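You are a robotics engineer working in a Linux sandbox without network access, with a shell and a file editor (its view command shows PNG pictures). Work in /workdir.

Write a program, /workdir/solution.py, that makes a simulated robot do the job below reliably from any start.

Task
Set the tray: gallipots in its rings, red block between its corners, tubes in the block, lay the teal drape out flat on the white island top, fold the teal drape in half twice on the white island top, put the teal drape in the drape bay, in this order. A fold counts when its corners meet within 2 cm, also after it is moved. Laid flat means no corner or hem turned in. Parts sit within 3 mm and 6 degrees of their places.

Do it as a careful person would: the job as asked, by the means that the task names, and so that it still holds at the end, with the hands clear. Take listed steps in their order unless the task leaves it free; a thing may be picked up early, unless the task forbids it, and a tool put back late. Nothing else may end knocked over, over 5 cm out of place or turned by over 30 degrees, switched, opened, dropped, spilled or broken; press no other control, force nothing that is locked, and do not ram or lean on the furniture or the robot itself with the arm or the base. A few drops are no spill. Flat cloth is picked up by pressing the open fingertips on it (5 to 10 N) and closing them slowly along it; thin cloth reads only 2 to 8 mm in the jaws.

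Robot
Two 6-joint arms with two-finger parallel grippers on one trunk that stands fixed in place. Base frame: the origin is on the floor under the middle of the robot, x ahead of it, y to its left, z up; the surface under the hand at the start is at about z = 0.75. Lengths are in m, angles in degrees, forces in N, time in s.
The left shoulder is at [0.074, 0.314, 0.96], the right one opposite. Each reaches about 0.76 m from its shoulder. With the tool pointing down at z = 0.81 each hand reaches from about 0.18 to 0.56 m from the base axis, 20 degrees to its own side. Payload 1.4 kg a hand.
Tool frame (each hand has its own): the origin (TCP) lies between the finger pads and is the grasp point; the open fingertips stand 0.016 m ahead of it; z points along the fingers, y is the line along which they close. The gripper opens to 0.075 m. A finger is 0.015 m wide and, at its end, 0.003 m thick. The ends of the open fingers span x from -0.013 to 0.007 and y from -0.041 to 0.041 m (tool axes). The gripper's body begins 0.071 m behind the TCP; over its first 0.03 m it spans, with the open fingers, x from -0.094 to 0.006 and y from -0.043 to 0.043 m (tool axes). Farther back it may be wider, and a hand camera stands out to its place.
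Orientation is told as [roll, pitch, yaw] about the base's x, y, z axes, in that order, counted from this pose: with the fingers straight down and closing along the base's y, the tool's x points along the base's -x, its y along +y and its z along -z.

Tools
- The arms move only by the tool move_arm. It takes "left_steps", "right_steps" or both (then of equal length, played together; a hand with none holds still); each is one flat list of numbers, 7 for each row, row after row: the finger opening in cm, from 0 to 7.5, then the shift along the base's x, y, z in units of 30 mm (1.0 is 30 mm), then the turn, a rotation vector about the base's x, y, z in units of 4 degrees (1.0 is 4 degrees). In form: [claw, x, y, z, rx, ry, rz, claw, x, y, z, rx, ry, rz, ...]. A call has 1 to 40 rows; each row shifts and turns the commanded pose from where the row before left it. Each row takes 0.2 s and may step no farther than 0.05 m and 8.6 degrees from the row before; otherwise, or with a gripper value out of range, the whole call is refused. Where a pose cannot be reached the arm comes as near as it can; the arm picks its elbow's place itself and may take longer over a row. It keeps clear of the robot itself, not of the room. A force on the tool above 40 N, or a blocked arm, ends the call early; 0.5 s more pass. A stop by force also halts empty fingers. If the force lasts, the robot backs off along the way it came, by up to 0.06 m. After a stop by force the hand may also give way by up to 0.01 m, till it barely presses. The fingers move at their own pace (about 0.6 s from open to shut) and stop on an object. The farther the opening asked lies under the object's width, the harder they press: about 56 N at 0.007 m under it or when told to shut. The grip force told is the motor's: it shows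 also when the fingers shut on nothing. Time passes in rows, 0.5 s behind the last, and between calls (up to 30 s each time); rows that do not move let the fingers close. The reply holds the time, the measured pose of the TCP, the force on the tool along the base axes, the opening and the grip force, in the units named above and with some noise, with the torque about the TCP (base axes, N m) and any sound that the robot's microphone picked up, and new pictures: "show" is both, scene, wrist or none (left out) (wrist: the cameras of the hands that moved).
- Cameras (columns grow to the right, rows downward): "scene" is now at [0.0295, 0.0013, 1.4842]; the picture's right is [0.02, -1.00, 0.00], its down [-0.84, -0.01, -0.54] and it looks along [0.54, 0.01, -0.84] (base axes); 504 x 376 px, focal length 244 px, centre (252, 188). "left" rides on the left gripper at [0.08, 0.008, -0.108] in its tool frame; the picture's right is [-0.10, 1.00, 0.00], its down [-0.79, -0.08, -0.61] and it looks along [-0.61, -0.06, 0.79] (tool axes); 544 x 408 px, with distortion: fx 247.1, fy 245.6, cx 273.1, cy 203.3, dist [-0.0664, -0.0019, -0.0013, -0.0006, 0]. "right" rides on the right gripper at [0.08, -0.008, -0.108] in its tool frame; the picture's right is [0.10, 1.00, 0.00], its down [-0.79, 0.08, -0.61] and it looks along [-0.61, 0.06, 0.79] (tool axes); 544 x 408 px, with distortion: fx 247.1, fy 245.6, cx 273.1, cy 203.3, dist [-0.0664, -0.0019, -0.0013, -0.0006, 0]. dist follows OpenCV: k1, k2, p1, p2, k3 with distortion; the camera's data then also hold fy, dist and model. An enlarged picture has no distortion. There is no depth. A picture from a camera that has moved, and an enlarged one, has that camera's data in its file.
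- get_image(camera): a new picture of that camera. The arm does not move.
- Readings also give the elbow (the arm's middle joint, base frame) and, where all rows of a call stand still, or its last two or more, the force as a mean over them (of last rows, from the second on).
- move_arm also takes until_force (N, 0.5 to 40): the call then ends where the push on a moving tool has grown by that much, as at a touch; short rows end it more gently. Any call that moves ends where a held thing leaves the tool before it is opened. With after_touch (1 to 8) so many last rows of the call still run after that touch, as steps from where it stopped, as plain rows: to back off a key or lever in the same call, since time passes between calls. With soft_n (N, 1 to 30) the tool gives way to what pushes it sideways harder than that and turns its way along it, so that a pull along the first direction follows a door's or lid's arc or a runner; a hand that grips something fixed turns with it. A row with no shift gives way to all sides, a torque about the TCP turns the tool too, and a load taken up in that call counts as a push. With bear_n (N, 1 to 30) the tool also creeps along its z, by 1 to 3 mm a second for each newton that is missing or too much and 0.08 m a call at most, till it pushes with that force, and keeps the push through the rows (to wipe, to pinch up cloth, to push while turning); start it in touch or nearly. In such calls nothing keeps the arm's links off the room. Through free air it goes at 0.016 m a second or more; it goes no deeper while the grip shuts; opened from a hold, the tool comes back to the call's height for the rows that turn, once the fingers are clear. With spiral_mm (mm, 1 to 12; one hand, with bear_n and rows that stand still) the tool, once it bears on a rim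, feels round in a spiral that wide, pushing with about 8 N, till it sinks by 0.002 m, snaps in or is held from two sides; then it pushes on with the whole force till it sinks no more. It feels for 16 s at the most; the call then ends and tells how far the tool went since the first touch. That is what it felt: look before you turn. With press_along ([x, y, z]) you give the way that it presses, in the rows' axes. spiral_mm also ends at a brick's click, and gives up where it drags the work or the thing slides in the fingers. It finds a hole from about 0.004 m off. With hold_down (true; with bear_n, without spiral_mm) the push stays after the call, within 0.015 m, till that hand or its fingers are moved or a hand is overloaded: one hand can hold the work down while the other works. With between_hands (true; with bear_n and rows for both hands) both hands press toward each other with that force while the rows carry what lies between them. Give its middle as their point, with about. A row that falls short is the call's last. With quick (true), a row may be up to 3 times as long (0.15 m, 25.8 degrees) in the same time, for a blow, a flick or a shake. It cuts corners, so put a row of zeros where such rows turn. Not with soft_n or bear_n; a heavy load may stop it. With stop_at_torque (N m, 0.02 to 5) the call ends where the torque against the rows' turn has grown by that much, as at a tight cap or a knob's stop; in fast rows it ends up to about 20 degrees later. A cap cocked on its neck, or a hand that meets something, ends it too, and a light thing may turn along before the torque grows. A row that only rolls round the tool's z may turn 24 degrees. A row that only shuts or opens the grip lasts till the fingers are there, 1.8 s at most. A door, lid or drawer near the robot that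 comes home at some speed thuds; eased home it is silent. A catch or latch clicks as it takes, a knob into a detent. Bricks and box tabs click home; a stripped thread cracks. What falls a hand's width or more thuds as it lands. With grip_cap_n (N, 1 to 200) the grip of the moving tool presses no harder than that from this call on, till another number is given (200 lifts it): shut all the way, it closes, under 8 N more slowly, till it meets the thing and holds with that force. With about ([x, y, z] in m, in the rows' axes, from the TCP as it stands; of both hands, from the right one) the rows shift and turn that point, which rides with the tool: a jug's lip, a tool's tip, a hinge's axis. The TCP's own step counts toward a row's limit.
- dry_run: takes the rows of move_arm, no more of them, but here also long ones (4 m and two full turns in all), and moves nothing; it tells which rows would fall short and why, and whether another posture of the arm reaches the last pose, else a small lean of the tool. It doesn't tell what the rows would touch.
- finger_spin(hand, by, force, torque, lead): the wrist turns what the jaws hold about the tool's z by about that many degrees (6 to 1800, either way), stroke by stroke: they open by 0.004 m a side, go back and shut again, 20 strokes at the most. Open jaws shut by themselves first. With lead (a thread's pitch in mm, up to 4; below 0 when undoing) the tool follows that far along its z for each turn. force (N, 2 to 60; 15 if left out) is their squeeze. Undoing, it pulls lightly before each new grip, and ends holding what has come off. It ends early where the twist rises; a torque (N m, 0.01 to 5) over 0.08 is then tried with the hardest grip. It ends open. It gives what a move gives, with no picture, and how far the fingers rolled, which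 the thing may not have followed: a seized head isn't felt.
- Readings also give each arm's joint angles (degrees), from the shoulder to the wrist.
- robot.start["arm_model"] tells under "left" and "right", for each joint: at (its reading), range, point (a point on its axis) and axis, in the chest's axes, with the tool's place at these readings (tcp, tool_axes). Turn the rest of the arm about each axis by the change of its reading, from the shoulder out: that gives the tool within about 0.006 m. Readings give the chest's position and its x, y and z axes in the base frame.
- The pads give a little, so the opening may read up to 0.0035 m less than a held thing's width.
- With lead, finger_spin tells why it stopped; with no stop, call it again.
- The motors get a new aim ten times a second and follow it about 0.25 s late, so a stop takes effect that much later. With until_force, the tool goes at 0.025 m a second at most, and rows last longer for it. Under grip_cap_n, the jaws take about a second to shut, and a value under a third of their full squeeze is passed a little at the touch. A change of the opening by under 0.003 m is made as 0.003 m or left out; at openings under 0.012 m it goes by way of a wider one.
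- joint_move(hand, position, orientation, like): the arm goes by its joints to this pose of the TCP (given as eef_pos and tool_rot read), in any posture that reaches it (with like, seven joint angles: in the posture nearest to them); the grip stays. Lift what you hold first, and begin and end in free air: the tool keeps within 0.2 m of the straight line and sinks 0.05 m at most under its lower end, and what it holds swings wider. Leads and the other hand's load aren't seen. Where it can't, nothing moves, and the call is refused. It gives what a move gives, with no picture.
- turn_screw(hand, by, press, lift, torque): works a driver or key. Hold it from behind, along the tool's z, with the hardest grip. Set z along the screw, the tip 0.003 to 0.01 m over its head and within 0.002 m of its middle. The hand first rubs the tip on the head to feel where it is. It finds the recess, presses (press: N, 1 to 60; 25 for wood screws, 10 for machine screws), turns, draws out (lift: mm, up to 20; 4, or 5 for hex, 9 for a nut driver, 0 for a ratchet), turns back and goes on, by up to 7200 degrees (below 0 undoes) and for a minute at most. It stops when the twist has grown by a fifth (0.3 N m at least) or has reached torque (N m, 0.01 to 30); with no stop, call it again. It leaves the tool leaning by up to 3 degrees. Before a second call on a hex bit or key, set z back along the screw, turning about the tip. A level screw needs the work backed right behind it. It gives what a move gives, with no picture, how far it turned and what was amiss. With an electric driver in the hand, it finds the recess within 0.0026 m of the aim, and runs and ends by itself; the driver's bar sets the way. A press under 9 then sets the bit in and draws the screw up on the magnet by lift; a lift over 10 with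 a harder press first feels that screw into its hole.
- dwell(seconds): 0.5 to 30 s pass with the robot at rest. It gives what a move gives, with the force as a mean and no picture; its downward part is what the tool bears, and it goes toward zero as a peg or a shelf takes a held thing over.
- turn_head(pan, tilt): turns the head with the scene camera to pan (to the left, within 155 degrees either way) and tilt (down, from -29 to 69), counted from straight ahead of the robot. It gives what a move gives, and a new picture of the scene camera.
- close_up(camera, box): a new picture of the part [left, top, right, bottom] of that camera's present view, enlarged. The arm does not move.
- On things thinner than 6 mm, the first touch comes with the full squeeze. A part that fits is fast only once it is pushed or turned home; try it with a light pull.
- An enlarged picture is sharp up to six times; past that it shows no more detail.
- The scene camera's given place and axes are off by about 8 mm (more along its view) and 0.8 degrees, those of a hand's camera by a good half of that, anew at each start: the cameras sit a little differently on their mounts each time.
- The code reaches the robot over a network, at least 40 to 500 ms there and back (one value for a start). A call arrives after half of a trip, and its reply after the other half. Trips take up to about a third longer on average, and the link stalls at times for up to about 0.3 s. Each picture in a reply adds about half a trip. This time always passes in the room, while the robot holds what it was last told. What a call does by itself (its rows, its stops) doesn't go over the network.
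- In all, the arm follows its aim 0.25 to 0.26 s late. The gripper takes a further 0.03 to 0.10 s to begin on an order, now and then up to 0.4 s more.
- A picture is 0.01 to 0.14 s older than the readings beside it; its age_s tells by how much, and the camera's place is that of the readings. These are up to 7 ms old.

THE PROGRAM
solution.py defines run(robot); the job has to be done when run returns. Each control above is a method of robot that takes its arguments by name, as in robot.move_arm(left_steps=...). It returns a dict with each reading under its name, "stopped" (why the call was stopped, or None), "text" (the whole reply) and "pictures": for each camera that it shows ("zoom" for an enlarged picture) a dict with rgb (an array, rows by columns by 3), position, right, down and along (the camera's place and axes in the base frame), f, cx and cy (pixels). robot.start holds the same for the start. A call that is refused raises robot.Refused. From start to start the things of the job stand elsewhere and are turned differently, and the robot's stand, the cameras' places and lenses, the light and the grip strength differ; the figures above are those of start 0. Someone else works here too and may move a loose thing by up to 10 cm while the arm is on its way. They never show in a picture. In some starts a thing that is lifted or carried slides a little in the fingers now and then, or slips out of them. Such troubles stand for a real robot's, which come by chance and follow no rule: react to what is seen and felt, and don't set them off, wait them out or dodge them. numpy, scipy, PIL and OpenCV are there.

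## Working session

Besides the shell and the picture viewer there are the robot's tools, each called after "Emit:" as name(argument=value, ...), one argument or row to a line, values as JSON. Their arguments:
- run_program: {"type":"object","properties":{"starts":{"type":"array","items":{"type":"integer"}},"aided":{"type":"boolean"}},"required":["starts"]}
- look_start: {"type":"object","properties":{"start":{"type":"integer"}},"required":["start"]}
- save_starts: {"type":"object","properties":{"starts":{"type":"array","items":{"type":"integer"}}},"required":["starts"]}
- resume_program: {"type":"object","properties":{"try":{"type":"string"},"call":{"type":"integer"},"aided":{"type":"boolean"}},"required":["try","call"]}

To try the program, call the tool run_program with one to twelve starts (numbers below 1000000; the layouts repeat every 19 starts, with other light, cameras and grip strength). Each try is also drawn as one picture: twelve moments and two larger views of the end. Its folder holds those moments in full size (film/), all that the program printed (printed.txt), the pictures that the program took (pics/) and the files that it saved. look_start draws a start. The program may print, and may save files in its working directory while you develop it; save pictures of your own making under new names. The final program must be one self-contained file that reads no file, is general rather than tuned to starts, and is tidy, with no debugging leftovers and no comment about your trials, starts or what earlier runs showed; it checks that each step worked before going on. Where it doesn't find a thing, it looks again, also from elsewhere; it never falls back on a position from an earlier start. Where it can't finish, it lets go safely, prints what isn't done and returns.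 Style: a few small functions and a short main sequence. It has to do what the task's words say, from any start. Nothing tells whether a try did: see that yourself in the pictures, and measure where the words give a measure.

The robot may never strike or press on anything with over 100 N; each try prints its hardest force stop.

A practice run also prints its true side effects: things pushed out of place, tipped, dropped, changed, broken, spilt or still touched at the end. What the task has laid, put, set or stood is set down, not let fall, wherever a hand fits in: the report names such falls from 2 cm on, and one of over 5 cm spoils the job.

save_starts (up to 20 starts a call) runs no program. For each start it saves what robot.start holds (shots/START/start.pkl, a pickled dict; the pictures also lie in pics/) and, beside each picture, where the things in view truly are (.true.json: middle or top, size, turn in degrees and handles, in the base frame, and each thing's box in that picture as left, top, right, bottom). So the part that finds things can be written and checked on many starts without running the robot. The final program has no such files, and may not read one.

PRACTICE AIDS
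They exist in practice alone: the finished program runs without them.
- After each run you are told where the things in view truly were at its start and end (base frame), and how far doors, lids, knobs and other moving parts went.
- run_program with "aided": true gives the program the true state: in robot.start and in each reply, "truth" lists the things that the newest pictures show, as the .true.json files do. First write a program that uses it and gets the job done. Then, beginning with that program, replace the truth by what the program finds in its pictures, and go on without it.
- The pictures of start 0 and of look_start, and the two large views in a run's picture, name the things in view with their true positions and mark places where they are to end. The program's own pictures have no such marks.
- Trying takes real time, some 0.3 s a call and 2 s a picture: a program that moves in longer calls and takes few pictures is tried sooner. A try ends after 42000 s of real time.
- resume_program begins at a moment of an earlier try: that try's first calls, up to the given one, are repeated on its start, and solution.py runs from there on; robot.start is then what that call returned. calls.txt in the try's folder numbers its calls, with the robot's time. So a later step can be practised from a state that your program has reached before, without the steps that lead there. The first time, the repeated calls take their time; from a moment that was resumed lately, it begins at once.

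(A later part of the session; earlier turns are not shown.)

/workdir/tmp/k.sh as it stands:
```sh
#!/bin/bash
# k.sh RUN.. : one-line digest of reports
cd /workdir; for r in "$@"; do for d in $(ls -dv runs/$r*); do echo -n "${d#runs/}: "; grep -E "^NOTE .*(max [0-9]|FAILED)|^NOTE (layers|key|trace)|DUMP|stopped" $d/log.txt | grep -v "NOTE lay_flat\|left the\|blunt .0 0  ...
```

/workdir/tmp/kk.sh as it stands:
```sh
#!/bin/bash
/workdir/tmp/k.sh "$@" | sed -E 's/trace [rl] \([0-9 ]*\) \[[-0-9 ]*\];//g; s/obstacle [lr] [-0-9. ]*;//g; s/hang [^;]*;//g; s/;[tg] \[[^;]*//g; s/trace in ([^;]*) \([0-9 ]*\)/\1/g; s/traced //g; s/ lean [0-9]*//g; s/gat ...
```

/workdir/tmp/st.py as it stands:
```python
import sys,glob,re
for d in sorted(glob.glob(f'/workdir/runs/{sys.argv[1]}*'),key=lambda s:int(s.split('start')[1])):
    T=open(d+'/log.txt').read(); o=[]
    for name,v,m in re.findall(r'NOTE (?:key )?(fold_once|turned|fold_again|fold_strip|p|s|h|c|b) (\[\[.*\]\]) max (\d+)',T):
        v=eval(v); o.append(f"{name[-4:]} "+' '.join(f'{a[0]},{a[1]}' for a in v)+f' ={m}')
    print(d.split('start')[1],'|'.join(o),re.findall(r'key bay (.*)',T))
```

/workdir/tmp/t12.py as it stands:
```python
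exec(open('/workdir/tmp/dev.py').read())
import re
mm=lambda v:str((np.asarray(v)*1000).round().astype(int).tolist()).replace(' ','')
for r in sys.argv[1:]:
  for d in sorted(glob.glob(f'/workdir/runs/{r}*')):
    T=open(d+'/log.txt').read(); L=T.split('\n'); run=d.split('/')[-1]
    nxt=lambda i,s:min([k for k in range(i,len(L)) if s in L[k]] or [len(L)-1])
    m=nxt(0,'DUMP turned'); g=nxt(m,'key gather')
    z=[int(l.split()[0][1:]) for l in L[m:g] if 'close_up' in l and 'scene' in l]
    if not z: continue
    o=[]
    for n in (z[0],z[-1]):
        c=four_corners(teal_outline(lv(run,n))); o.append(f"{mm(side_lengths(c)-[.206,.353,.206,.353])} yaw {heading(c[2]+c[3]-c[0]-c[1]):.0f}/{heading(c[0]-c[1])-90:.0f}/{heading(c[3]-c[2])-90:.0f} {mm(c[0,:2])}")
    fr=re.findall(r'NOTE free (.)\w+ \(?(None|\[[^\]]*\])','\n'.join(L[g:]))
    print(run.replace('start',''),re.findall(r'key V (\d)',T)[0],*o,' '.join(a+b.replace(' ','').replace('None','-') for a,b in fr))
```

Emit:
run_program(
  starts=[76,79,82,84,85,86,88,89,90,91,92,93],
  aided=true,
)

```text
start 76: the program ran to its end; ended at 445 s after 229 calls; force stops 0; side effects: none; picture: runs/106_start76/film.png
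truly, at the start (base frame, m): steel gallipot middle [0.287, 0.375, 0.765], turned -32.0 degrees; steel gallipot middle [0.36, 0.375, 0.765], turned -90.0 degrees; red tube block middle [0.425, 0.362, 0.764], turned -100.0 degrees; flushing tube middle [0.519, 0.37, 0.794], turned -107.0 degrees; flushing tube middle [0.561, 0.357, 0.794], turned -107.0 degrees; teal drape middle [0.434, -0.245, 0.756], its own corners [[0.354, -0.088, 0.751], [0.28, -0.433, 0.751], [0.496, -0.38, 0.751], [0.569, -0.05, 0.751]], 48% lying open; white island top top [0.475, -0.165, 0.75], turned -90.0 degrees; drape bay top [0.486, 0.18, 0.754], turned -90.0 degrees; transfer tray middle [0.428, 0.18, 0.76], turned -90.0 degrees; island labels drawer middle [0.36, 0.115, 0.617], slid to 0.0 (shut 0.0, open 0.361); white tube stand middle [0.54, 0.363, 0.763], turned -107.0 degrees
truly, at the end (base frame, m): steel gallipot middle [0.287, 0.375, 0.765], turned -32.0 degrees; steel gallipot middle [0.36, 0.375, 0.765], turned -90.0 degrees; red tube block middle [0.425, 0.362, 0.764], turned -100.0 degrees; flushing tube middle [0.519, 0.37, 0.794], turned -107.0 degrees; flushing tube middle [0.561, 0.357, 0.794], turned -107.0 degrees; teal drape middle [0.341, -0.11, 0.76], its own corners [[0.403, -0.224, 0.761], [0.408, -0.148, 0.768], [0.433, -0.188, 0.751], [0.416, -0.21, 0.751]], 23% lying open; white island top top [0.475, -0.165, 0.75], turned -90.0 degrees; drape bay top [0.486, 0.18, 0.754], turned -90.0 degrees; island denuding drawer middle [0.36, -0.495, 0.617], slid to 0.0 (shut 0.0, open 0.361); yellow carry incubator lid middle [0.329, -0.905, 0.913], turned to -0.0 degrees (shut 0.0, open 95.0); yellow carry incubator middle [0.34, -0.905, 0.838], turned 90.0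 degrees
truly, parts that move: island labels drawer slides from 0 (shut) to 361 (open) mm: 0 at the start, 0 to 0 on the way, 0 at the end; island denuding drawer slides from 0 (shut) to 361 (open) mm: 0 at the start, 0 to 0 on the way, 0 at the end; yellow carry incubator lid turns from 0 (shut) to 95 (open) degrees: -0 at the start, -0 to -0 on the way, -0 at the end; island tissue drawer slides from 0 (shut) to 361 (open) mm: 0 at the start, 0 to 0 on the way, 0 at the end; yellow carry incubator power switch turns from -11 (shut) to 11 (open) degrees: -11 at the start, -11 to -11 on the way, -11 at the end; island fourth cable flap turns from 0 (shut) to 95 (open) degrees: -0 at the start, -0 to -0 on the way, -0 at the end; island blocks drawer slides from 0 (shut) to 361 (open) mm: 0 at the start, 0 to 0 on the way, 0 at the end; island third cable flap turns from 0 (shut) to 95 (open) degrees: -0 at the start, -0 to -0 on the way, -0 at the end
Stopped because the corners of the second fold do not meet. Not done: fold it in half again, put the drape in its bay.

start 79: the program ran to its end; ended at 504 s after 259 calls; force stops 0; side effects: none; picture: runs/106_start79/film.png
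truly, at the start (base frame, m): steel gallipot middle [0.314, 0.423, 0.765], turned 122.0 degrees; steel gallipot middle [0.399, 0.449, 0.765], turned -63.0 degrees; red tube block middle [0.531, 0.421, 0.764], turned -99.0 degrees; flushing tube middle [0.629, 0.447, 0.794], turned -86.0 degrees; flushing tube middle [0.673, 0.45, 0.794], turned -86.0 degrees; teal drape middle [0.429, -0.178, 0.756], its own corners [[0.363, -0.015, 0.751], [0.259, -0.352, 0.751], [0.479, -0.318, 0.751], [0.58, 0.004, 0.751]], 47% lying open; white island top top [0.525, -0.115, 0.75], turned -90.0 degrees; drape bay top [0.536, 0.23, 0.754], turned -90.0 degrees; transfer tray middle [0.478, 0.23, 0.76], turned -90.0 degrees; island labels drawer middle [0.41, 0.165, 0.617], slid to 0.0 (shut 0.0, open 0.361)
truly, at the end (base frame, m): steel gallipot middle [0.314, 0.423, 0.765], turned 122.0 degrees; steel gallipot middle [0.399, 0.449, 0.765], turned -63.0 degrees; red tube block middle [0.531, 0.421, 0.764], turned -99.0 degrees; flushing tube middle [0.629, 0.447, 0.794], turned -86.0 degrees; flushing tube middle [0.673, 0.45, 0.794], turned -86.0 degrees; teal drape middle [0.531, 0.234, 0.759], its own corners [[0.611, 0.128, 0.757], [0.61, 0.132, 0.758], [0.603, 0.131, 0.76], [0.609, 0.129, 0.755]], 26% lying open; white island top top [0.525, -0.115, 0.75], turned -90.0 degrees; drape bay top [0.536, 0.23, 0.754], turned -90.0 degrees; yellow carry incubator lid middle [0.379, -0.855, 0.913], turned to -0.0 degrees (shut 0.0, open 95.0); yellow carry incubator middle [0.39, -0.855, 0.838], turned 90.0 degrees; island denuding drawer middle [0.41, -0.445, 0.617], slid to 0.0 (shut 0.0, open 0.361); yellow carry incubator latch middle [0.497, -0.855, 0.933], turned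 to 0.0 degrees (shut 0.0, open 90.0); transfer tray middle [0.478, 0.23, 0.76], turned -90.0 degrees
truly, parts that move: island labels drawer slides from 0 (shut) to 361 (open) mm: 0 at the start, 0 to 0 on the way, 0 at the end; island denuding drawer slides from 0 (shut) to 361 (open) mm: 0 at the start, 0 to 0 on the way, 0 at the end; yellow carry incubator lid turns from 0 (shut) to 95 (open) degrees: -0 at the start, -0 to -0 on the way, -0 at the end; island tissue drawer slides from 0 (shut) to 361 (open) mm: 0 at the start, 0 to 0 on the way, 0 at the end; island blocks drawer slides from 0 (shut) to 361 (open) mm: 0 at the start, 0 to 0 on the way, 0 at the end; yellow carry incubator power switch turns from -11 (shut) to 11 (open) degrees: -11 at the start, -11 to -11 on the way, -11 at the end; yellow carry incubator latch turns from 0 (shut) to 90 (open) degrees: 0 at the start, 0 to 0 on the way, 0 at the end; island fourth cable flap turns from 0 (shut) to 95 (open) degrees: -0 at the start, -0 to -0 on the way, -0 at the end

start 82: the program ran to its end; ended at 428 s after 237 calls; force stops 0; side effects: none; picture: runs/106_start82/film.png
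truly, at the start (base frame, m): steel gallipot middle [0.335, 0.45, 0.765], turned -66.0 degrees; steel gallipot middle [0.407, 0.444, 0.765], turned -100.0 degrees; red tube block middle [0.478, 0.443, 0.764], turned -91.0 degrees; flushing tube middle [0.542, 0.437, 0.794], turned -93.0 degrees; flushing tube middle [0.586, 0.435, 0.794], turned -93.0 degrees; teal drape middle [0.432, -0.176, 0.756], its own corners [[0.348, -0.021, 0.751], [0.283, -0.368, 0.751], [0.497, -0.309, 0.751], [0.562, 0.022, 0.751]], 48% lying open; white island top top [0.525, -0.115, 0.75], turned -90.0 degrees; drape bay top [0.536, 0.23, 0.754], turned -90.0 degrees; transfer tray middle [0.478, 0.23, 0.76], turned -90.0 degrees; island labels drawer middle [0.41, 0.165, 0.617], slid to 0.0 (shut 0.0, open 0.361); white tube stand middle [0.564, 0.436, 0.763], turned -93.0 degrees
truly, at the end (base frame, m): steel gallipot middle [0.335, 0.45, 0.765], turned -66.0 degrees; steel gallipot middle [0.407, 0.444, 0.765], turned -100.0 degrees; red tube block middle [0.478, 0.443, 0.764], turned -91.0 degrees; flushing tube middle [0.542, 0.437, 0.794], turned -93.0 degrees; flushing tube middle [0.586, 0.435, 0.794], turned -93.0 degrees; teal drape middle [0.54, 0.228, 0.76], its own corners [[0.629, 0.122, 0.758], [0.634, 0.151, 0.758], [0.622, 0.13, 0.759], [0.625, 0.122, 0.755]], 27% lying open; white island top top [0.525, -0.115, 0.75], turned -90.0 degrees; drape bay top [0.536, 0.23, 0.754], turned -90.0 degrees; yellow carry incubator lid middle [0.379, -0.855, 0.913], turned to -0.0 degrees (shut 0.0, open 95.0); island denuding drawer middle [0.41, -0.445, 0.617], slid to 0.0 (shut 0.0, open 0.361); yellow carry incubator middle [0.39, -0.855, 0.838], turned 90.0 degrees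; white tube stand middle [0.564, 0.436, 0.763], turned -93.0 degrees
truly, parts that move: island labels drawer slides from 0 (shut) to 361 (open) mm: 0 at the start, 0 to 0 on the way, 0 at the end; yellow carry incubator lid turns from 0 (shut) to 95 (open) degrees: -0 at the start, -0 to -0 on the way, -0 at the end; island denuding drawer slides from 0 (shut) to 361 (open) mm: 0 at the start, 0 to 0 on the way, 0 at the end; island tissue drawer slides from 0 (shut) to 361 (open) mm: 0 at the start, 0 to 0 on the way, 0 at the end; island blocks drawer slides from 0 (shut) to 361 (open) mm: 0 at the start, 0 to 0 on the way, 0 at the end; island fourth cable flap turns from 0 (shut) to 95 (open) degrees: -0 at the start, -0 to -0 on the way, -0 at the end; island third cable flap turns from 0 (shut) to 95 (open) degrees: -0 at the start, -0 to -0 on the way, -0 at the end

start 84: the program ran to its end; ended at 473 s after 244 calls; force stops 0; side effects: none; picture: runs/106_start84/film.png
truly, at the start (base frame, m): steel gallipot middle [0.248, 0.361, 0.765], turned -91.0 degrees; steel gallipot middle [0.371, 0.371, 0.765], turned -70.0 degrees; red tube block middle [0.494, 0.393, 0.764], turned -120.0 degrees; flushing tube middle [0.58, 0.377, 0.794], turned -67.0 degrees; flushing tube middle [0.621, 0.395, 0.794], turned -67.0 degrees; teal drape middle [0.418, -0.247, 0.756], its own corners [[0.322, -0.099, 0.751], [0.283, -0.45, 0.751], [0.492, -0.375, 0.751], [0.533, -0.041, 0.751]], 48% lying open; white island top top [0.475, -0.165, 0.75], turned -90.0 degrees; drape bay top [0.486, 0.18, 0.754], turned -90.0 degrees; transfer tray middle [0.428, 0.18, 0.76], turned -90.0 degrees; island labels drawer middle [0.36, 0.115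, 0.617], slid to 0.0 (shut 0.0, open 0.361)
truly, at the end (base frame, m): steel gallipot middle [0.248, 0.361, 0.765], turned -91.0 degrees; steel gallipot middle [0.371, 0.371, 0.765], turned -70.0 degrees; red tube block middle [0.494, 0.393, 0.764], turned -120.0 degrees; flushing tube middle [0.58, 0.377, 0.794], turned -67.0 degrees; flushing tube middle [0.621, 0.395, 0.794], turned -67.0 degrees; teal drape middle [0.484, 0.192, 0.76], its own corners [[0.562, 0.083, 0.757], [0.568, 0.094, 0.758], [0.551, 0.084, 0.76], [0.562, 0.085, 0.755]], 25% lying open; white island top top [0.475, -0.165, 0.75], turned -90.0 degrees; drape bay top [0.486, 0.18, 0.754], turned -90.0 degrees; island denuding drawer middle [0.36, -0.495, 0.617], slid to 0.0 (shut 0.0, open 0.361); yellow carry incubator lid middle [0.329, -0.905, 0.913], turned to -0.0 degrees (shut 0.0, open 95.0); yellow carry incubator middle [0.34, -0.905, 0.838], turned 90.0 degrees; yellow carry incubator power switch middle [0.472, -0.843, 0.807], turned to -11.0 degrees (shut -11.0, open 11.0)
truly, parts that move: island labels drawer slides from 0 (shut) to 361 (open) mm: 0 at the start, 0 to 0 on the way, 0 at the end; island denuding drawer slides from 0 (shut) to 361 (open) mm: 0 at the start, 0 to 0 on the way, 0 at the end; yellow carry incubator lid turns from 0 (shut) to 95 (open) degrees: -0 at the start, -0 to -0 on the way, -0 at the end; island tissue drawer slides from 0 (shut) to 361 (open) mm: 0 at the start, 0 to 0 on the way, 0 at the end; island blocks drawer slides from 0 (shut) to 361 (open) mm: 0 at the start, 0 to 0 on the way, 0 at the end; island fourth cable flap turns from 0 (shut) to 95 (open) degrees: -0 at the start, -0 to -0 on the way, -0 at the end; island third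 cable flap turns from 0 (shut) to 95 (open) degrees: -0 at the start, -0 to -0 on the way, -0 at the end; yellow carry incubator power switch turns from -11 (shut) to 11 (open) degrees: -11 at the start, -11 to -11 on the way, -11 at the end

start 85: the program ran to its end; ended at 437 s after 245 calls; force stops 0; side effects: none; picture: runs/106_start85/film.png
truly, at the start (base frame, m): steel gallipot middle [0.295, 0.306, 0.765], turned -78.0 degrees; steel gallipot middle [0.361, 0.283, 0.765], turned -91.0 degrees; red tube block middle [0.435, 0.279, 0.764], turned -99.0 degrees; flushing tube middle [0.529, 0.255, 0.794], turned -75.0 degrees; flushing tube middle [0.571, 0.266, 0.794], turned -75.0 degrees; teal drape middle [0.462, -0.344, 0.756], its own corners [[0.314, -0.248, 0.751], [0.423, -0.584, 0.751], [0.583, -0.43, 0.751], [0.482, -0.108, 0.751]], 48% lying open; white island top top [0.475, -0.265, 0.75], turned -90.0 degrees; drape bay top [0.486, 0.08, 0.754], turned -90.0 degrees; transfer tray middle [0.428, 0.08, 0.76], turned -90.0 degrees; island labels drawer middle [0.36, 0.015, 0.617], slid to 0.0 (shut 0.0, open 0.361); white tube stand middle [0.55, 0.261, 0.763], turned -75.0 degrees
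truly, at the end (base frame, m): steel gallipot middle [0.295, 0.306, 0.765], turned -78.0 degrees; steel gallipot middle [0.361, 0.283, 0.765], turned -91.0 degrees; red tube block middle [0.435, 0.279, 0.764], turned -99.0 degrees; flushing tube middle [0.529, 0.255, 0.794], turned -75.0 degrees; flushing tube middle [0.571, 0.266, 0.794], turned -75.0 degrees; teal drape middle [0.485, 0.095, 0.76], its own corners [[0.567, -0.002, 0.756], [0.572, -0.013, 0.755], [0.561, -0.01, 0.76], [0.565, 0.002, 0.755]], 26% lying open; white island top top [0.475, -0.265, 0.75], turned -90.0 degrees; drape bay top [0.486, 0.08, 0.754], turned -90.0 degrees; island denuding drawer middle [0.36, -0.595, 0.617], slid to 0.0 (shut 0.0, open 0.361)
truly, parts that move: island labels drawer slides from 0 (shut) to 361 (open) mm: 0 at the start, 0 to 0 on the way, 0 at the end; island denuding drawer slides from 0 (shut) to 361 (open) mm: 0 at the start, 0 to 0 on the way, 0 at the end; island tissue drawer slides from 0 (shut) to 361 (open) mm: 0 at the start, 0 to 0 on the way, 0 at the end; island third cable flap turns from 0 (shut) to 95 (open) degrees: -0 at the start, -0 to -0 on the way, -0 at the end; island blocks drawer slides from 0 (shut) to 361 (open) mm: 0 at the start, 0 to 0 on the way, 0 at the end; island fourth cable flap turns from 0 (shut) to 95 (open) degrees: -0 at the start, -0 to -0 on the way, -0 at the end

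start 86: the program ran to its end; ended at 419 s after 240 calls; force stops 0; side effects: none; picture: runs/106_start86/film.png
truly, at the start (base frame, m): steel gallipot middle [0.323, 0.312, 0.765], turned 144.0 degrees; steel gallipot middle [0.421, 0.3, 0.765], turned -82.0 degrees; red tube block middle [0.497, 0.337, 0.764], turned -100.0 degrees; flushing tube middle [0.571, 0.342, 0.794], turned -99.0 degrees; flushing tube middle [0.615, 0.335, 0.794], turned -99.0 degrees; teal drape middle [0.485, -0.261, 0.756], its own corners [[0.338, -0.164, 0.751], [0.444, -0.501, 0.751], [0.605, -0.347, 0.751], [0.507, -0.026, 0.751]], 47% lying open; white island top top [0.525, -0.215, 0.75], turned -90.0 degrees; drape bay top [0.536, 0.13, 0.754], turned -90.0 degrees; transfer tray middle [0.478, 0.13, 0.76], turned -90.0 degrees; island labels drawer middle [0.41, 0.065, 0.617], slid to 0.0 (shut 0.0, open 0.361); white tube stand middle [0.593, 0.339, 0.763], turned -99.0 degrees
truly, at the end (base frame, m): steel gallipot middle [0.323, 0.312, 0.765], turned 144.0 degrees; steel gallipot middle [0.421, 0.3, 0.765], turned -82.0 degrees; red tube block middle [0.497, 0.337, 0.764], turned -100.0 degrees; flushing tube middle [0.571, 0.342, 0.794], turned -99.0 degrees; flushing tube middle [0.615, 0.335, 0.794], turned -99.0 degrees; teal drape middle [0.54, 0.133, 0.76], its own corners [[0.617, 0.026, 0.757], [0.631, 0.034, 0.755], [0.62, 0.035, 0.76], [0.618, 0.034, 0.755]], 26% lying open; white island top top [0.525, -0.215, 0.75], turned -90.0 degrees; drape bay top [0.536, 0.13, 0.754], turned -90.0 degrees; island denuding drawer middle [0.41, -0.545, 0.617], slid to 0.0 (shut 0.0, open 0.361)
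truly, parts that move: island labels drawer slides from 0 (shut) to 361 (open) mm: 0 at the start, 0 to 0 on the way, 0 at the end; island denuding drawer slides from 0 (shut) to 361 (open) mm: 0 at the start, 0 to 0 on the way, 0 at the end; island tissue drawer slides from 0 (shut) to 361 (open) mm: 0 at the start, 0 to 0 on the way, 0 at the end; island blocks drawer slides from 0 (shut) to 361 (open) mm: 0 at the start, 0 to 0 on the way, 0 at the end; island third cable flap turns from 0 (shut) to 95 (open) degrees: -0 at the start, -0 to -0 on the way, -0 at the end; island fourth cable flap turns from 0 (shut) to 95 (open) degrees: -0 at the start, -0 to -0 on the way, -0 at the end

start 88: the program ran to its end; ended at 436 s after 237 calls; force stops 0; side effects: none; picture: runs/106_start88/film.png
truly, at the start (base frame, m): steel gallipot middle [0.283, 0.428, 0.765], turned 62.0 degrees; steel gallipot middle [0.395, 0.436, 0.765], turned -93.0 degrees; red tube block middle [0.462, 0.448, 0.764], turned -90.0 degrees; flushing tube middle [0.583, 0.406, 0.794], turned -89.0 degrees; flushing tube middle [0.627, 0.407, 0.794], turned -89.0 degrees; teal drape middle [0.436, -0.18, 0.756], its own corners [[0.328, -0.041, 0.751], [0.319, -0.394, 0.751], [0.522, -0.301, 0.751], [0.532, 0.036, 0.751]], 48% lying open; white island top top [0.475, -0.115, 0.75], turned -90.0 degrees; drape bay top [0.486, 0.23, 0.754], turned -90.0 degrees; transfer tray middle [0.428, 0.23, 0.76], turned -90.0 degrees; island labels drawer middle [0.36, 0.165, 0.617], slid to 0.0 (shut 0.0, open 0.361)
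truly, at the end (base frame, m): steel gallipot middle [0.283, 0.428, 0.765], turned 62.0 degrees; steel gallipot middle [0.395, 0.436, 0.765], turned -93.0 degrees; red tube block middle [0.462, 0.448, 0.764], turned -90.0 degrees; flushing tube middle [0.583, 0.406, 0.794], turned -89.0 degrees; flushing tube middle [0.627, 0.407, 0.794], turned -89.0 degrees; teal drape middle [0.487, 0.236, 0.76], its own corners [[0.579, 0.133, 0.757], [0.578, 0.137, 0.758], [0.561, 0.137, 0.762], [0.573, 0.135, 0.755]], 25% lying open; white island top top [0.475, -0.115, 0.75], turned -90.0 degrees; drape bay top [0.486, 0.23, 0.754], turned -90.0 degrees; yellow carry incubator lid middle [0.329, -0.855, 0.913], turned to -0.0 degrees (shut 0.0, open 95.0); island denuding drawer middle [0.36, -0.445, 0.617], slid to 0.0 (shut 0.0, open 0.361); yellow carry incubator middle [0.34, -0.855, 0.838], turned 90.0 degrees; transfer tray middle [0.428, 0.23, 0.76], turned -90.0 degrees; yellow carry incubator power switch middle [0.472, -0.793, 0.807], turned to -11.0 degrees (shut -11.0, open 11.0); yellow carry incubator latch middle [0.447, -0.855, 0.933], turned to 0.0 degrees (shut 0.0, open 90.0)
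truly, parts that move: island labels drawer slides from 0 (shut) to 361 (open) mm: 0 at the start, 0 to 0 on the way, 0 at the end; island denuding drawer slides from 0 (shut) to 361 (open) mm: 0 at the start, 0 to 0 on the way, 0 at the end; yellow carry incubator lid turns from 0 (shut) to 95 (open) degrees: -0 at the start, -0 to -0 on the way, -0 at the end; yellow carry incubator latch turns from 0 (shut) to 90 (open) degrees: 0 at the start, 0 to 0 on the way, 0 at the end; island tissue drawer slides from 0 (shut) to 361 (open) mm: 0 at the start, 0 to 0 on the way, 0 at the end; island blocks drawer slides from 0 (shut) to 361 (open) mm: 0 at the start, 0 to 0 on the way, 0 at the end; island fourth cable flap turns from 0 (shut) to 95 (open) degrees: -0 at the start, -0 to -0 on the way, -0 at the end; island third cable flap turns from 0 (shut) to 95 (open) degrees: -0 at the start, -0 to -0 on the way, -0 at the end

start 89: the program ran to its end; ended at 512 s after 262 calls; force stops 0; side effects: none; picture: runs/106_start89/film.png
truly, at the start (base frame, m): steel gallipot middle [0.247, 0.454, 0.765], turned 100.0 degrees; steel gallipot middle [0.361, 0.408, 0.765], turned -108.0 degrees; red tube block middle [0.432, 0.428, 0.764], turned -86.0 degrees; flushing tube middle [0.516, 0.416, 0.794], turned -62.0 degrees; flushing tube middle [0.555, 0.437, 0.794], turned -62.0 degrees; teal drape middle [0.36, -0.146, 0.756], its own corners [[0.237, -0.018, 0.751], [0.267, -0.37, 0.751], [0.458, -0.257, 0.751], [0.432, 0.08, 0.751]], 47% lying open; white island top top [0.475, -0.115, 0.75], turned -90.0 degrees; drape bay top [0.486, 0.23, 0.754], turned -90.0 degrees; transfer tray middle [0.428, 0.23, 0.76], turned -90.0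 degrees; white tube stand middle [0.535, 0.427, 0.763], turned -62.0 degrees; island labels drawer middle [0.36, 0.165, 0.617], slid to 0.0 (shut 0.0, open 0.361)
truly, at the end (base frame, m): steel gallipot middle [0.247, 0.454, 0.765], turned 100.0 degrees; steel gallipot middle [0.361, 0.408, 0.765], turned -108.0 degrees; red tube block middle [0.432, 0.428, 0.764], turned -86.0 degrees; flushing tube middle [0.516, 0.416, 0.794], turned -62.0 degrees; flushing tube middle [0.555, 0.437, 0.794], turned -62.0 degrees; teal drape middle [0.485, 0.232, 0.759], its own corners [[0.563, 0.124, 0.756], [0.566, 0.125, 0.758], [0.555, 0.121, 0.76], [0.568, 0.137, 0.755]], 26% lying open; white island top top [0.475, -0.115, 0.75], turned -90.0 degrees; drape bay top [0.486, 0.23, 0.754], turned -90.0 degrees; yellow carry incubator lid middle [0.329, -0.855, 0.913], turned to -0.0 degrees (shut 0.0, open 95.0); island denuding drawer middle [0.36, -0.445, 0.617], slid to 0.0 (shut 0.0, open 0.361); yellow carry incubator middle [0.34, -0.855, 0.838], turned 90.0 degrees; yellow carry incubator power switch middle [0.472, -0.793, 0.807], turned to -11.0 degrees (shut -11.0, open 11.0); yellow carry incubator latch middle [0.447, -0.855, 0.933], turned to 0.0 degrees (shut 0.0, open 90.0); white tube stand middle [0.535, 0.427, 0.763], turned -62.0 degrees; transfer tray middle [0.428, 0.23, 0.76], turned -90.0 degrees
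truly, parts that move: island labels drawer slides from 0 (shut) to 361 (open) mm: 0 at the start, 0 to 0 on the way, 0 at the end; island denuding drawer slides from 0 (shut) to 361 (open) mm: 0 at the start, 0 to 0 on the way, 0 at the end; yellow carry incubator lid turns from 0 (shut) to 95 (open) degrees: -0 at the start, -0 to -0 on the way, -0 at the end; yellow carry incubator latch turns from 0 (shut) to 90 (open) degrees: 0 at the start, 0 to 0 on the way, 0 at the end; island tissue drawer slides from 0 (shut) to 361 (open) mm: 0 at the start, 0 to 0 on the way, 0 at the end; island blocks drawer slides from 0 (shut) to 361 (open) mm: 0 at the start, 0 to 0 on the way, 0 at the end; island fourth cable flap turns from 0 (shut) to 95 (open) degrees: -0 at the start, -0 to -0 on the way, -0 at the end; island third cable flap turns from 0 (shut) to 95 (open) degrees: -0 at the start, -0 to -0 on the way, -0 at the end

start 90: the program ran to its end; ended at 468 s after 254 calls; force stops 0; side effects: none; picture: runs/106_start90/film.png
truly, at the start (base frame, m): steel gallipot middle [0.297, 0.261, 0.765], turned -72.0 degrees; steel gallipot middle [0.381, 0.255, 0.765], turned 105.0 degrees; red tube block middle [0.491, 0.275, 0.764], turned -83.0 degrees; flushing tube middle [0.564, 0.294, 0.794], turned -93.0 degrees; flushing tube middle [0.608, 0.292, 0.794], turned -93.0 degrees; teal drape middle [0.379, -0.332, 0.756], its own corners [[0.26, -0.202, 0.751], [0.279, -0.554, 0.751], [0.473, -0.445, 0.751], [0.458, -0.109, 0.751]], 47% lying open; white island top top [0.475, -0.265, 0.75], turned -90.0 degrees; drape bay top [0.486, 0.08, 0.754], turned -90.0 degrees; transfer tray middle [0.428, 0.08, 0.76], turned -90.0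 degrees; island labels drawer middle [0.36, 0.015, 0.617], slid to 0.0 (shut 0.0, open 0.361); white tube stand middle [0.586, 0.293, 0.763], turned -93.0 degrees
truly, at the end (base frame, m): steel gallipot middle [0.297, 0.261, 0.765], turned -72.0 degrees; steel gallipot middle [0.381, 0.255, 0.765], turned 105.0 degrees; red tube block middle [0.491, 0.275, 0.764], turned -83.0 degrees; flushing tube middle [0.564, 0.294, 0.794], turned -93.0 degrees; flushing tube middle [0.608, 0.292, 0.794], turned -93.0 degrees; teal drape middle [0.492, 0.088, 0.76], its own corners [[0.578, -0.009, 0.756], [0.587, -0.004, 0.756], [0.571, -0.016, 0.759], [0.582, -0.003, 0.755]], 26% lying open; white island top top [0.475, -0.265, 0.75], turned -90.0 degrees; drape bay top [0.486, 0.08, 0.754], turned -90.0 degrees; island denuding drawer middle [0.36, -0.595, 0.617], slid to 0.0 (shut 0.0, open 0.361)
truly, parts that move: island labels drawer slides from 0 (shut) to 361 (open) mm: 0 at the start, 0 to 0 on the way, 0 at the end; island denuding drawer slides from 0 (shut) to 361 (open) mm: 0 at the start, 0 to 0 on the way, 0 at the end; island blocks drawer slides from 0 (shut) to 361 (open) mm: 0 at the start, 0 to 0 on the way, 0 at the end; island fourth cable flap turns from 0 (shut) to 95 (open) degrees: -0 at the start, -0 to -0 on the way, -0 at the end; island third cable flap turns from 0 (shut) to 95 (open) degrees: -0 at the start, -0 to -0 on the way, -0 at the end

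start 91: the program ran to its end; ended at 447 s after 249 calls; force stops 0; side effects: none; picture: runs/106_start91/film.png
truly, at the start (base frame, m): steel gallipot middle [0.284, 0.257, 0.765], turned -91.0 degrees; steel gallipot middle [0.36, 0.287, 0.765], turned 32.0 degrees; red tube block middle [0.437, 0.266, 0.764], turned -104.0 degrees; flushing tube middle [0.498, 0.283, 0.794], turned -99.0 degrees; flushing tube middle [0.542, 0.276, 0.794], turned -99.0 degrees; teal drape middle [0.414, -0.339, 0.756], its own corners [[0.265, -0.245, 0.751], [0.379, -0.579, 0.751], [0.537, -0.422, 0.751], [0.43, -0.102, 0.751]], 48% lying open; white island top top [0.475, -0.265, 0.75], turned -90.0 degrees; drape bay top [0.486, 0.08, 0.754], turned -90.0 degrees; transfer tray middle [0.428, 0.08, 0.76], turned -90.0 degrees; island labels drawer middle [0.36, 0.015, 0.617], slid to 0.0 (shut 0.0, open 0.361); white tube stand middle [0.52, 0.279, 0.763], turned -99.0 degrees
truly, at the end (base frame, m): steel gallipot middle [0.284, 0.257, 0.765], turned -91.0 degrees; steel gallipot middle [0.36, 0.287, 0.765], turned 32.0 degrees; red tube block middle [0.437, 0.266, 0.764], turned -104.0 degrees; flushing tube middle [0.498, 0.283, 0.794], turned -99.0 degrees; flushing tube middle [0.542, 0.276, 0.794], turned -99.0 degrees; teal drape middle [0.477, 0.083, 0.759], its own corners [[0.544, -0.035, 0.757], [0.549, -0.02, 0.758], [0.538, -0.021, 0.761], [0.546, -0.033, 0.755]], 26% lying open; white island top top [0.475, -0.265, 0.75], turned -90.0 degrees; drape bay top [0.486, 0.08, 0.754], turned -90.0 degrees; island denuding drawer middle [0.36, -0.595, 0.617], slid to 0.0 (shut 0.0, open 0.361)
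truly, parts that move: island labels drawer slides from 0 (shut) to 361 (open) mm: 0 at the start, 0 to 0 on the way, 0 at the end; island denuding drawer slides from 0 (shut) to 361 (open) mm: 0 at the start, 0 to 0 on the way, 0 at the end; island tissue drawer slides from 0 (shut) to 361 (open) mm: 0 at the start, 0 to 0 on the way, 0 at the end; island blocks drawer slides from 0 (shut) to 361 (open) mm: 0 at the start, 0 to 0 on the way, 0 at the end; island third cable flap turns from 0 (shut) to 95 (open) degrees: -0 at the start, -0 to -0 on the way, -0 at the end; island fourth cable flap turns from 0 (shut) to 95 (open) degrees: -0 at the start, -0 to -0 on the way, -0 at the end

start 92: the program ran to its end; ended at 343 s after 159 calls; force stops 0; side effects: none; picture: runs/106_start92/film.png
truly, at the start (base frame, m): steel gallipot middle [0.262, 0.363, 0.765], turned -61.0 degrees; steel gallipot middle [0.371, 0.385, 0.765], turned -90.0 degrees; red tube block middle [0.444, 0.384, 0.764], turned -98.0 degrees; flushing tube middle [0.533, 0.353, 0.794], turned -83.0 degrees; flushing tube middle [0.577, 0.358, 0.794], turned -83.0 degrees; teal drape middle [0.407, -0.274, 0.756], its own corners [[0.333, -0.114, 0.751], [0.246, -0.456, 0.751], [0.464, -0.411, 0.751], [0.549, -0.084, 0.751]], 48% lying open; white island top top [0.475, -0.165, 0.75], turned -90.0 degrees; drape bay top [0.486, 0.18, 0.754], turned -90.0 degrees; transfer tray middle [0.428, 0.18, 0.76], turned -90.0 degrees; island labels drawer middle [0.36, 0.115, 0.617], slid to 0.0 (shut 0.0, open 0.361); white tube stand middle [0.555, 0.356, 0.763], turned -83.0 degrees
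truly, at the end (base frame, m): steel gallipot middle [0.262, 0.363, 0.765], turned -61.0 degrees; steel gallipot middle [0.371, 0.385, 0.765], turned -90.0 degrees; red tube block middle [0.444, 0.384, 0.764], turned -98.0 degrees; flushing tube middle [0.533, 0.353, 0.794], turned -83.0 degrees; flushing tube middle [0.577, 0.358, 0.794], turned -83.0 degrees; teal drape middle [0.593, -0.183, 0.754], its own corners [[0.796, -0.196, 0.767], [0.474, -0.333, 0.765], [0.462, -0.332, 0.751], [0.794, -0.195, 0.751]], 48% lying open; white island top top [0.475, -0.165, 0.75], turned -90.0 degrees; drape bay top [0.486, 0.18, 0.754], turned -90.0 degrees; island denuding drawer middle [0.36, -0.495, 0.617], slid to 0.0 (shut 0.0, open 0.361); yellow carry incubator lid middle [0.329, -0.905, 0.913], turned to -0.0 degrees (shut 0.0, open 95.0); yellow carry incubator middle [0.34, -0.905, 0.838], turned 90.0 degrees; yellow carry incubator latch middle [0.447, -0.905, 0.933], turned to 0.0 degrees (shut 0.0, open 90.0)
truly, parts that move: island labels drawer slides from 0 (shut) to 361 (open) mm: 0 at the start, 0 to 0 on the way, 0 at the end; island denuding drawer slides from 0 (shut) to 361 (open) mm: 0 at the start, 0 to 0 on the way, 0 at the end; yellow carry incubator lid turns from 0 (shut) to 95 (open) degrees: -0 at the start, -0 to -0 on the way, -0 at the end; island tissue drawer slides from 0 (shut) to 361 (open) mm: 0 at the start, 0 to 0 on the way, 0 at the end; island blocks drawer slides from 0 (shut) to 361 (open) mm: 0 at the start, 0 to 0 on the way, 0 at the end; yellow carry incubator latch turns from 0 (shut) to 90 (open) degrees: 0 at the start, 0 to 0 on the way, 0 at the end; island fourth cable flap turns from 0 (shut) to 95 (open) degrees: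 -0 at the start, -0 to -0 on the way, -0 at the end; island third cable flap turns from 0 (shut) to 95 (open) degrees: -0 at the start, -0 to -0 on the way, -0 at the end
Stopped because the arms would get in each other's way. Not done: fold it in half again, put the drape in its bay.

start 93: the program ran to its end; ended at 495 s after 248 calls; force stops 0; side effects: none; picture: runs/106_start93/film.png
truly, at the start (base frame, m): steel gallipot middle [0.27, 0.384, 0.765], turned -102.0 degrees; steel gallipot middle [0.338, 0.396, 0.765], turned 77.0 degrees; red tube block middle [0.433, 0.363, 0.764], turned -89.0 degrees; flushing tube middle [0.504, 0.361, 0.794], turned -74.0 degrees; flushing tube middle [0.546, 0.373, 0.794], turned -74.0 degrees; teal drape middle [0.376, -0.252, 0.756], its own corners [[0.3, -0.092, 0.751], [0.216, -0.435, 0.751], [0.434, -0.387, 0.751], [0.516, -0.061, 0.751]], 48% lying open; white island top top [0.475, -0.165, 0.75], turned -90.0 degrees; drape bay top [0.486, 0.18, 0.754], turned -90.0 degrees; transfer tray middle [0.428, 0.18, 0.76], turned -90.0 degrees; white tube stand middle [0.525, 0.367, 0.763], turned -74.0 degrees; island labels drawer middle [0.36, 0.115, 0.617], slid to 0.0 (shut 0.0, open 0.361)
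truly, at the end (base frame, m): steel gallipot middle [0.27, 0.384, 0.765], turned -102.0 degrees; steel gallipot middle [0.338, 0.396, 0.765], turned 77.0 degrees; red tube block middle [0.433, 0.363, 0.764], turned -89.0 degrees; flushing tube middle [0.504, 0.361, 0.794], turned -74.0 degrees; flushing tube middle [0.546, 0.373, 0.794], turned -74.0 degrees; teal drape middle [0.487, 0.177, 0.759], its own corners [[0.564, 0.076, 0.756], [0.561, 0.06, 0.755], [0.551, 0.06, 0.756], [0.561, 0.077, 0.755]], 27% lying open; white island top top [0.475, -0.165, 0.75], turned -90.0 degrees; drape bay top [0.486, 0.18, 0.754], turned -90.0 degrees; island denuding drawer middle [0.36, -0.495, 0.617], slid to 0.0 (shut 0.0, open 0.361); yellow carry incubator lid middle [0.329, -0.905, 0.913], turned to -0.0 degrees (shut 0.0, open 95.0); white tube stand middle [0.525, 0.367, 0.763], turned -74.0 degrees; yellow carry incubator middle [0.34, -0.905, 0.838], turned 90.0 degrees
truly, parts that move: island labels drawer slides from 0 (shut) to 361 (open) mm: 0 at the start, 0 to 0 on the way, 0 at the end; island denuding drawer slides from 0 (shut) to 361 (open) mm: 0 at the start, 0 to 0 on the way, 0 at the end; yellow carry incubator lid turns from 0 (shut) to 95 (open) degrees: -0 at the start, -0 to -0 on the way, -0 at the end; island tissue drawer slides from 0 (shut) to 361 (open) mm: 0 at the start, 0 to 0 on the way, 0 at the end; island blocks drawer slides from 0 (shut) to 361 (open) mm: 0 at the start, 0 to 0 on the way, 0 at the end; island fourth cable flap turns from 0 (shut) to 95 (open) degrees: -0 at the start, -0 to -0 on the way, -0 at the end; island third cable flap turns from 0 (shut) to 95 (open) degrees: -0 at the start, -0 to -0 on the way, -0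 at the end
```

```bash
cd /workdir && tmp/kk.sh 106 | cut -c1-420; python3 tmp/st.py 106 | sed -E 's/\|[shc] [^|]*//g'; python3 tmp/t12.py 106; grep FAILED runs/106_*/log.txt
```

```text
106_76: V 1;@21;@54;fold_once [0 1 13,-2 8 18] max 19;@89;turned [1 -5 11,5 5 19] max 20;@101;G 22 [10. 15.];[173 39 46];r 56;missed;[184 53 40];r 26;[147 24 63];l 81;missed;[118 72 54];l 26;again [-4 5];again [-3 6];FAILED Failed(the corners of the second fold do not meet) attempt 1858 fold_again 1793 check_size 1692;
106_79: V 2;@25;@64;fold_once [-9 -2 22,2 10 13] max 23;@101;turned [-1 7 21,6 0 15] max 22;@113;G 35 [13. 17.];[160 44 40];r 24;[146 39 54];l 24;again [11 -1];again [-2 -4];fold_again [1 -4 2,1 1 3,-5 1 5] max 8;@207;p [1 -4 2,0 0 3,-6 1 5] max 9;s [0 -5 2,0 0 3,-5 2 5] max 9;G 46 [12. 9.];h [1 -4 2,0 1 3,-5 2 5] max 9;c [3 -1 2,1 3 3,-5 2 5] max 9;bay [-106 -100,97 120];b [2 -1 2,1 3 3,-6 2 5] max 9;stow [2 -1 2,1 
106_82: V 1;@21;@50;fold_once [-13 4 21,9 11 9] max 25;@85;turned [4 9 20,10 -10 10] max 22;@97;G 25 [11. 12.];[161 40 40];r 22;[149 38 54];l 25;again [0 0];again [3 -5];fold_again [5 -2 2,6 31 3,0 2 3] max 33;@188;p [5 -2 2,6 31 3,-2 3 3] max 33;s [5 -3 2,15 27 3,0 3 3] max 31;G 25 [11. 10.];h [5 -3 2,14 26 3,-1 2 3] max 30;c [4 1 3,9 29 3,-3 8 4] max 30;bay [-89 -108,105 119];b [4 0 3,9 29 3,-3 8 4] max 30;stow [4 
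106_84: V 1;@21;@54;fold_once [-2 1 16,4 7 16] max 17;@91;turned [3 -2 10,4 -4 16] max 16;@103;G 23 [ 9. 12.];[171 28 40];r 26;[146 49 54];l 23;again [-5 -1];again [10 -8];fold_again [1 -6 2,7 6 3,-6 -6 6] max 17;@193;p [1 -6 2,6 6 3,-7 -6 6] max 17;s [0 -6 2,6 5 3,-8 -5 6] max 17;G 32 [16. 15.];h [1 -6 2,6 5 3,-9 -4 5] max 17;c [0 -3 2,6 9 3,-11 -1 6] max 19;bay [-104 -95,111 127];b [0 -2 2,6 9 3,-11 -1 5] max 19;st
106_85: V 2;@21;@52;fold_once [-6 -1 19,2 9 18] max 20;@87;turned [0 4 19,7 -1 18] max 19;@99;G 32 [13. 7.];[164 36 40];r 26;[143 41 48];l 23;again [0 0];again [-1 -7];fold_again [2 -6 1,7 -16 0,2 -11 5] max 17;@194;p [2 -6 1,6 -18 0,1 -12 5] max 18;s [2 -6 1,7 -17 0,1 -12 5] max 18;G 35 [17. 15.];h [2 -6 1,6 -18 0,-1 -13 4] max 18;c [3 -4 1,8 -15 0,-4 -12 4] max 17;bay [-98 -93,105 127];b [2 -4 1,7 -15 0,-4 -12 5] m
106_86: V 1;@21;@52;fold_once [8 -2 10,6 8 13] max 16;@87;turned [0 -8 11,5 -8 11] max 14;@101;G 23 [ 8. 14.];[176 31 40];r 27;[135 42 63];l 23;again [-8 3];again [-1 -3];fold_again [2 -10 2,15 5 0,5 2 5] max 19;@188;p [2 -10 2,14 3 0,3 0 5] max 17;s [0 -10 2,14 0 0,3 0 5] max 17;G 23 [ 9. 13.];h [0 -10 2,14 1 0,4 0 5] max 17;c [-1 -8 2,14 1 0,3 1 5] max 17;bay [-82 -102,118 116];b [-1 -8 2,13 0 0,2 1 5] max 16;stow 
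106_88: V 1;@21;@51;fold_once [-5 2 18,8 9 15] max 19;@86;turned [3 0 15,8 -6 14] max 17;@98;G 26 [ 8. 10.];[161 34 40];r 26;[150 52 54];l 26;again [0 -1];again [15 -4];fold_again [6 -3 2,3 1 3,-10 -4 14] max 20;@187;p [6 -3 2,3 1 3,-12 -4 11] max 20;s [4 -5 2,3 -1 3,-12 0 10] max 18;G 39 [14. 12.];h [5 -5 2,4 -1 3,-12 0 8] max 18;c [5 -1 2,5 3 3,-12 3 7] max 18;bay [-93 -95,100 121];b [6 -2 2,5 2 3,-12 2 7] max 19;s
106_89: V 2;@21;@60;lip 100;[-48 -29 31,5 8 12] max 64;fold_once [11 -13 16,5 7 12] max 23;@106;turned [-4 -12 16,7 -5 12] max 20;@120;G 22 [10. 11.];[166 34 40];r 24;[129 25 54];l 24;again [-2 2];again [-4 -7];fold_again [-4 -18 0,5 -16 1,-6 -21 4] max 22;@209;p [-4 -18 0,1 -14 1,-10 -20 4] max 22;s [-6 -18 0,-1 -15 1,-11 -20 4] max 23;G 26 [17. 13.];h [-6 -18 0,-1 -16 1,-12 -20 3] max 23;c [-4 -13 1,-1 -12 3,-13 -1
106_90: V 1;@21;@52;lip 152;[-33 -7 18,1 6 12] max 38;fold_once [4 1 5,1 6 12] max 13;@98;turned [0 -4 5,2 1 13] max 13;@112;G 24 [ 9. 11.];[174 32 40];r 25;[148 44 83];l 25;clearance 0.029;again [-9 4];again [11 3];fold_again [-1 -7 0,7 -2 1,-6 -16 4] max 19;@201;p [-1 -7 0,7 -2 0,-7 -16 4] max 20;s [0 -8 0,7 -3 0,-7 -17 4] max 20;G 45 [8. 7.];h [-1 -7 0,7 -2 0,-7 -16 3] max 20;c [-4 -6 1,5 0 1,-11 -13 4] max 20;bay
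106_91: V 2;@21;@61;fold_once [-7 -6 21,2 6 12] max 22;@98;turned [-5 6 21,5 0 14] max 22;@112;G 24 [ 6. 13.];[174 30 40];r 24;[151 47 73];l 24;again [11 2];again [-4 -2];fold_again [-4 -7 1,6 8 3,0 6 5] max 18;@199;p [-4 -7 2,4 7 3,-3 6 5] max 16;s [-4 -7 1,3 7 3,-4 5 5] max 15;G 65 [10. 15.];h [-4 -6 2,3 8 3,-6 8 5] max 15;c [-1 -1 2,3 13 3,-7 12 6] max 15;bay [-117 -114,97 119];b [-2 -2 2,3 13 3,-8 12 6] max 15;st
106_92: V 1;@21;@62;lip 299;[-58 -33 31,3 12 15] max 73;fold_once [0 -5 17,3 12 15] max 19;@106;turned [1 -2 16,11 -2 15] max 18;@118;draw 69;G 2 [ 8. 13.];[147 39 46];clearance 2;FAILED Failed("the arms would get in each others way") slip_under 1452 move 412 play 377;clearance 0.022;clearance 0.022;
106_93: V 2;@21;@60;fold_once [-29 -6 28,4 11 13] max 40;@95;turned [0 7 21,9 -2 13] max 22;@109;G 2 [10. 11.];[169 37 40];r 26;[146 40 48];l 23;again [9 -4];again [-8 -3];fold_again [4 -4 2,2 -18 0,-2 -17 5] max 18;@198;p [3 -3 2,1 -18 0,-6 -18 2] max 19;s [4 -4 2,1 -18 0,-6 -18 2] max 19;G 36 [13. 10.];h [3 -3 2,0 -17 0,-8 -17 2] max 18;c [3 -1 1,0 -17 0,-10 -17 1] max 20;bay [-105 -119,122 115];b [3 -1 1,0 -17 0,-
76 once 0,1 -2,8 =19|rned 1,-5 5,5 =20 []
79 once -9,-2 2,10 =23|rned -1,7 6,0 =22|gain 1,-4 1,1 -5,1 =8|p 1,-4 0,0 -6,1 =9|b 2,-1 1,3 -6,2 =9 ['[-106, -100] [97, 120]']
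82 once -13,4 9,11 =25|rned 4,9 10,-10 =22|gain 5,-2 6,31 0,2 =33|p 5,-2 6,31 -2,3 =33|b 4,0 9,29 -3,8 =30 ['[-89, -108] [105, 119]']
84 once -2,1 4,7 =17|rned 3,-2 4,-4 =16|gain 1,-6 7,6 -6,-6 =17|p 1,-6 6,6 -7,-6 =17|b 0,-2 6,9 -11,-1 =19 ['[-104, -95] [111, 127]']
85 once -6,-1 2,9 =20|rned 0,4 7,-1 =19|gain 2,-6 7,-16 2,-11 =17|p 2,-6 6,-18 1,-12 =18|b 2,-4 7,-15 -4,-12 =16 ['[-98, -93] [105, 127]']
86 once 8,-2 6,8 =16|rned 0,-8 5,-8 =14|gain 2,-10 15,5 5,2 =19|p 2,-10 14,3 3,0 =17|b -1,-8 13,0 2,1 =16 ['[-82, -102] [118, 116]']
88 once -5,2 8,9 =19|rned 3,0 8,-6 =17|gain 6,-3 3,1 -10,-4 =20|p 6,-3 3,1 -12,-4 =20|b 6,-2 5,2 -12,2 =19 ['[-93, -95] [100, 121]']
89 once 11,-13 5,7 =23|rned -4,-12 7,-5 =20|gain -4,-18 5,-16 -6,-21 =22|p -4,-18 1,-14 -10,-20 =22|b -5,-13 -2,-12 -13,-16 =21 ['[-98, -106] [119, 120]']
90 once 4,1 1,6 =13|rned 0,-4 2,1 =13|gain -1,-7 7,-2 -6,-16 =19|p -1,-7 7,-2 -7,-16 =20|b -4,-6 5,-1 -11,-13 =20 ['[-84, -96] [116, 118]']
91 once -7,-6 2,6 =22|rned -5,6 5,0 =22|gain -4,-7 6,8 0,6 =18|p -4,-7 4,7 -3,6 =16|b -2,-2 3,13 -8,12 =15 ['[-117, -114] [97, 119]']
92 once 0,-5 3,12 =19|rned 1,-2 11,-2 =18 []
93 once -29,-6 4,11 =40|rned 0,7 9,-2 =22|gain 4,-4 2,-18 -2,-17 =18|p 3,-3 1,-18 -6,-18 =19|b 3,-1 0,-17 -10,-17 =20 ['[-105, -119] [122, 115]']
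106_76 1 [-6,12,-5,5] yaw -2/1/3 [324,-60] [-5,17,-4,12] yaw -4/-1/-0 [421,-100] r[-41,79] l- r[-1,2] l- r[0,2] l[-2,-5] l[0,0] l[-4,5] r[-1,-3] r[-3,6]
106_79 2 [-8,17,-8,0] yaw 4/6/11 [303,-59] [-7,21,-8,10] yaw 1/3/6 [428,-74] r[-12,17] l- r[1,2] l[1,-4] r[1,-4] l[-1,0] l[3,-3] l[11,-1] r[0,-1] r[-2,-4]
106_82 1 [-22,28,-8,9] yaw -2/-2/3 [318,-56] [-9,30,-4,12] yaw -2/-3/2 [444,-84] r[1,39] l- r[4,-1] l[-15,-17] r[2,-18] l[1,-1] l[-3,3] l- r[-2,-6] r[3,-5]
106_84 1 [-12,11,-7,6] yaw -4/-2/-1 [325,-66] [-14,11,-2,10] yaw -4/-3/-2 [419,-102] r[3,34] l- r[3,1] l[-8,-1] r[1,0] l[-1,0] l[-2,3] l[-5,-1] r[-3,-9] r[10,-8]
106_85 2 [-9,19,-11,6] yaw -5/-4/-0 [338,-94] [-11,21,-10,10] yaw -5/-4/-1 [433,-141] r[-12,30] l- r[6,-7] l[7,-16] r[1,-15] l[1,-1] l[-2,3] l- r[-2,-4] r[-1,-7]
106_86 1 [-22,0,-4,9] yaw 2/7/4 [307,-101] [-1,1,-5,15] yaw 3/8/4 [427,-113] r[-21,40] l- r[3,0] l[-3,-10] r[-1,0] l[-2,1] l[-1,1] l[-8,3] r[0,-1] r[-1,-3]
106_88 1 [-8,21,-5,4] yaw -1/-2/3 [323,-45] [-12,23,-6,9] yaw 0/-0/4 [402,-95] r- l- r[8,15] l- r[2,1] l[-5,-8] l[3,-3] l[0,-1] r[-3,-10] r[15,-4]
106_89 2 [-28,1,-1,-12] yaw 8/9/13 [317,-74] [-19,15,2,8] yaw 5/7/8 [409,-74] r- l- r[-10,8] l[13,4] r[0,-1] l[0,2] l[-3,2] l[-2,2] r[0,1] r[-4,-7]
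106_90 1 [-7,2,-13,2] yaw -2/1/1 [318,-101] [-7,3,-11,5] yaw -1/1/1 [399,-138] r[-17,29] l- r[4,4] l[-1,-9] r[1,-1] l[-1,1] l[-1,0] l[-9,4] r[-2,-6] r[11,3]
106_91 2 [-6,13,-9,10] yaw -3/-1/0 [320,-95] [-5,18,-9,15] yaw -2/0/1 [399,-141] r[-20,12] l- r[3,0] l[8,-3] r[1,0] l[0,1] l[-4,4] l[11,2] r[0,-1] r[-4,-2]
106_92 1 [-71,16,-4,1] yaw 7/9/12 [311,-117] [-38,5,-4,11] yaw 21/27/24 [407,-177] 
106_93 2 [-4,22,-8,9] yaw -2/-1/2 [321,-66] [-6,27,-7,14] yaw -1/0/4 [411,-109] r[-2,24] l- r[3,1] l[-4,-9] r[-2,-1] l[-1,1] l[0,0] l[9,-4] r[1,-8] r[-8,-3]
runs/106_start76/log.txt:NOTE FAILED Failed('the corners of the second fold do not meet') [('run', 1870), ('attempt', 1858), ('fold_again', 1793), ('check_size', 1692)]
runs/106_start92/log.txt:NOTE FAILED Failed("the arms would get in each other's way") [('run', 1870), ('attempt', 1858), ('fold_again', 1791), ('take_end', 1775), ('take_corner', 1485), ('slip_under', 1452), ('move', 412), ('play', 377)]
```

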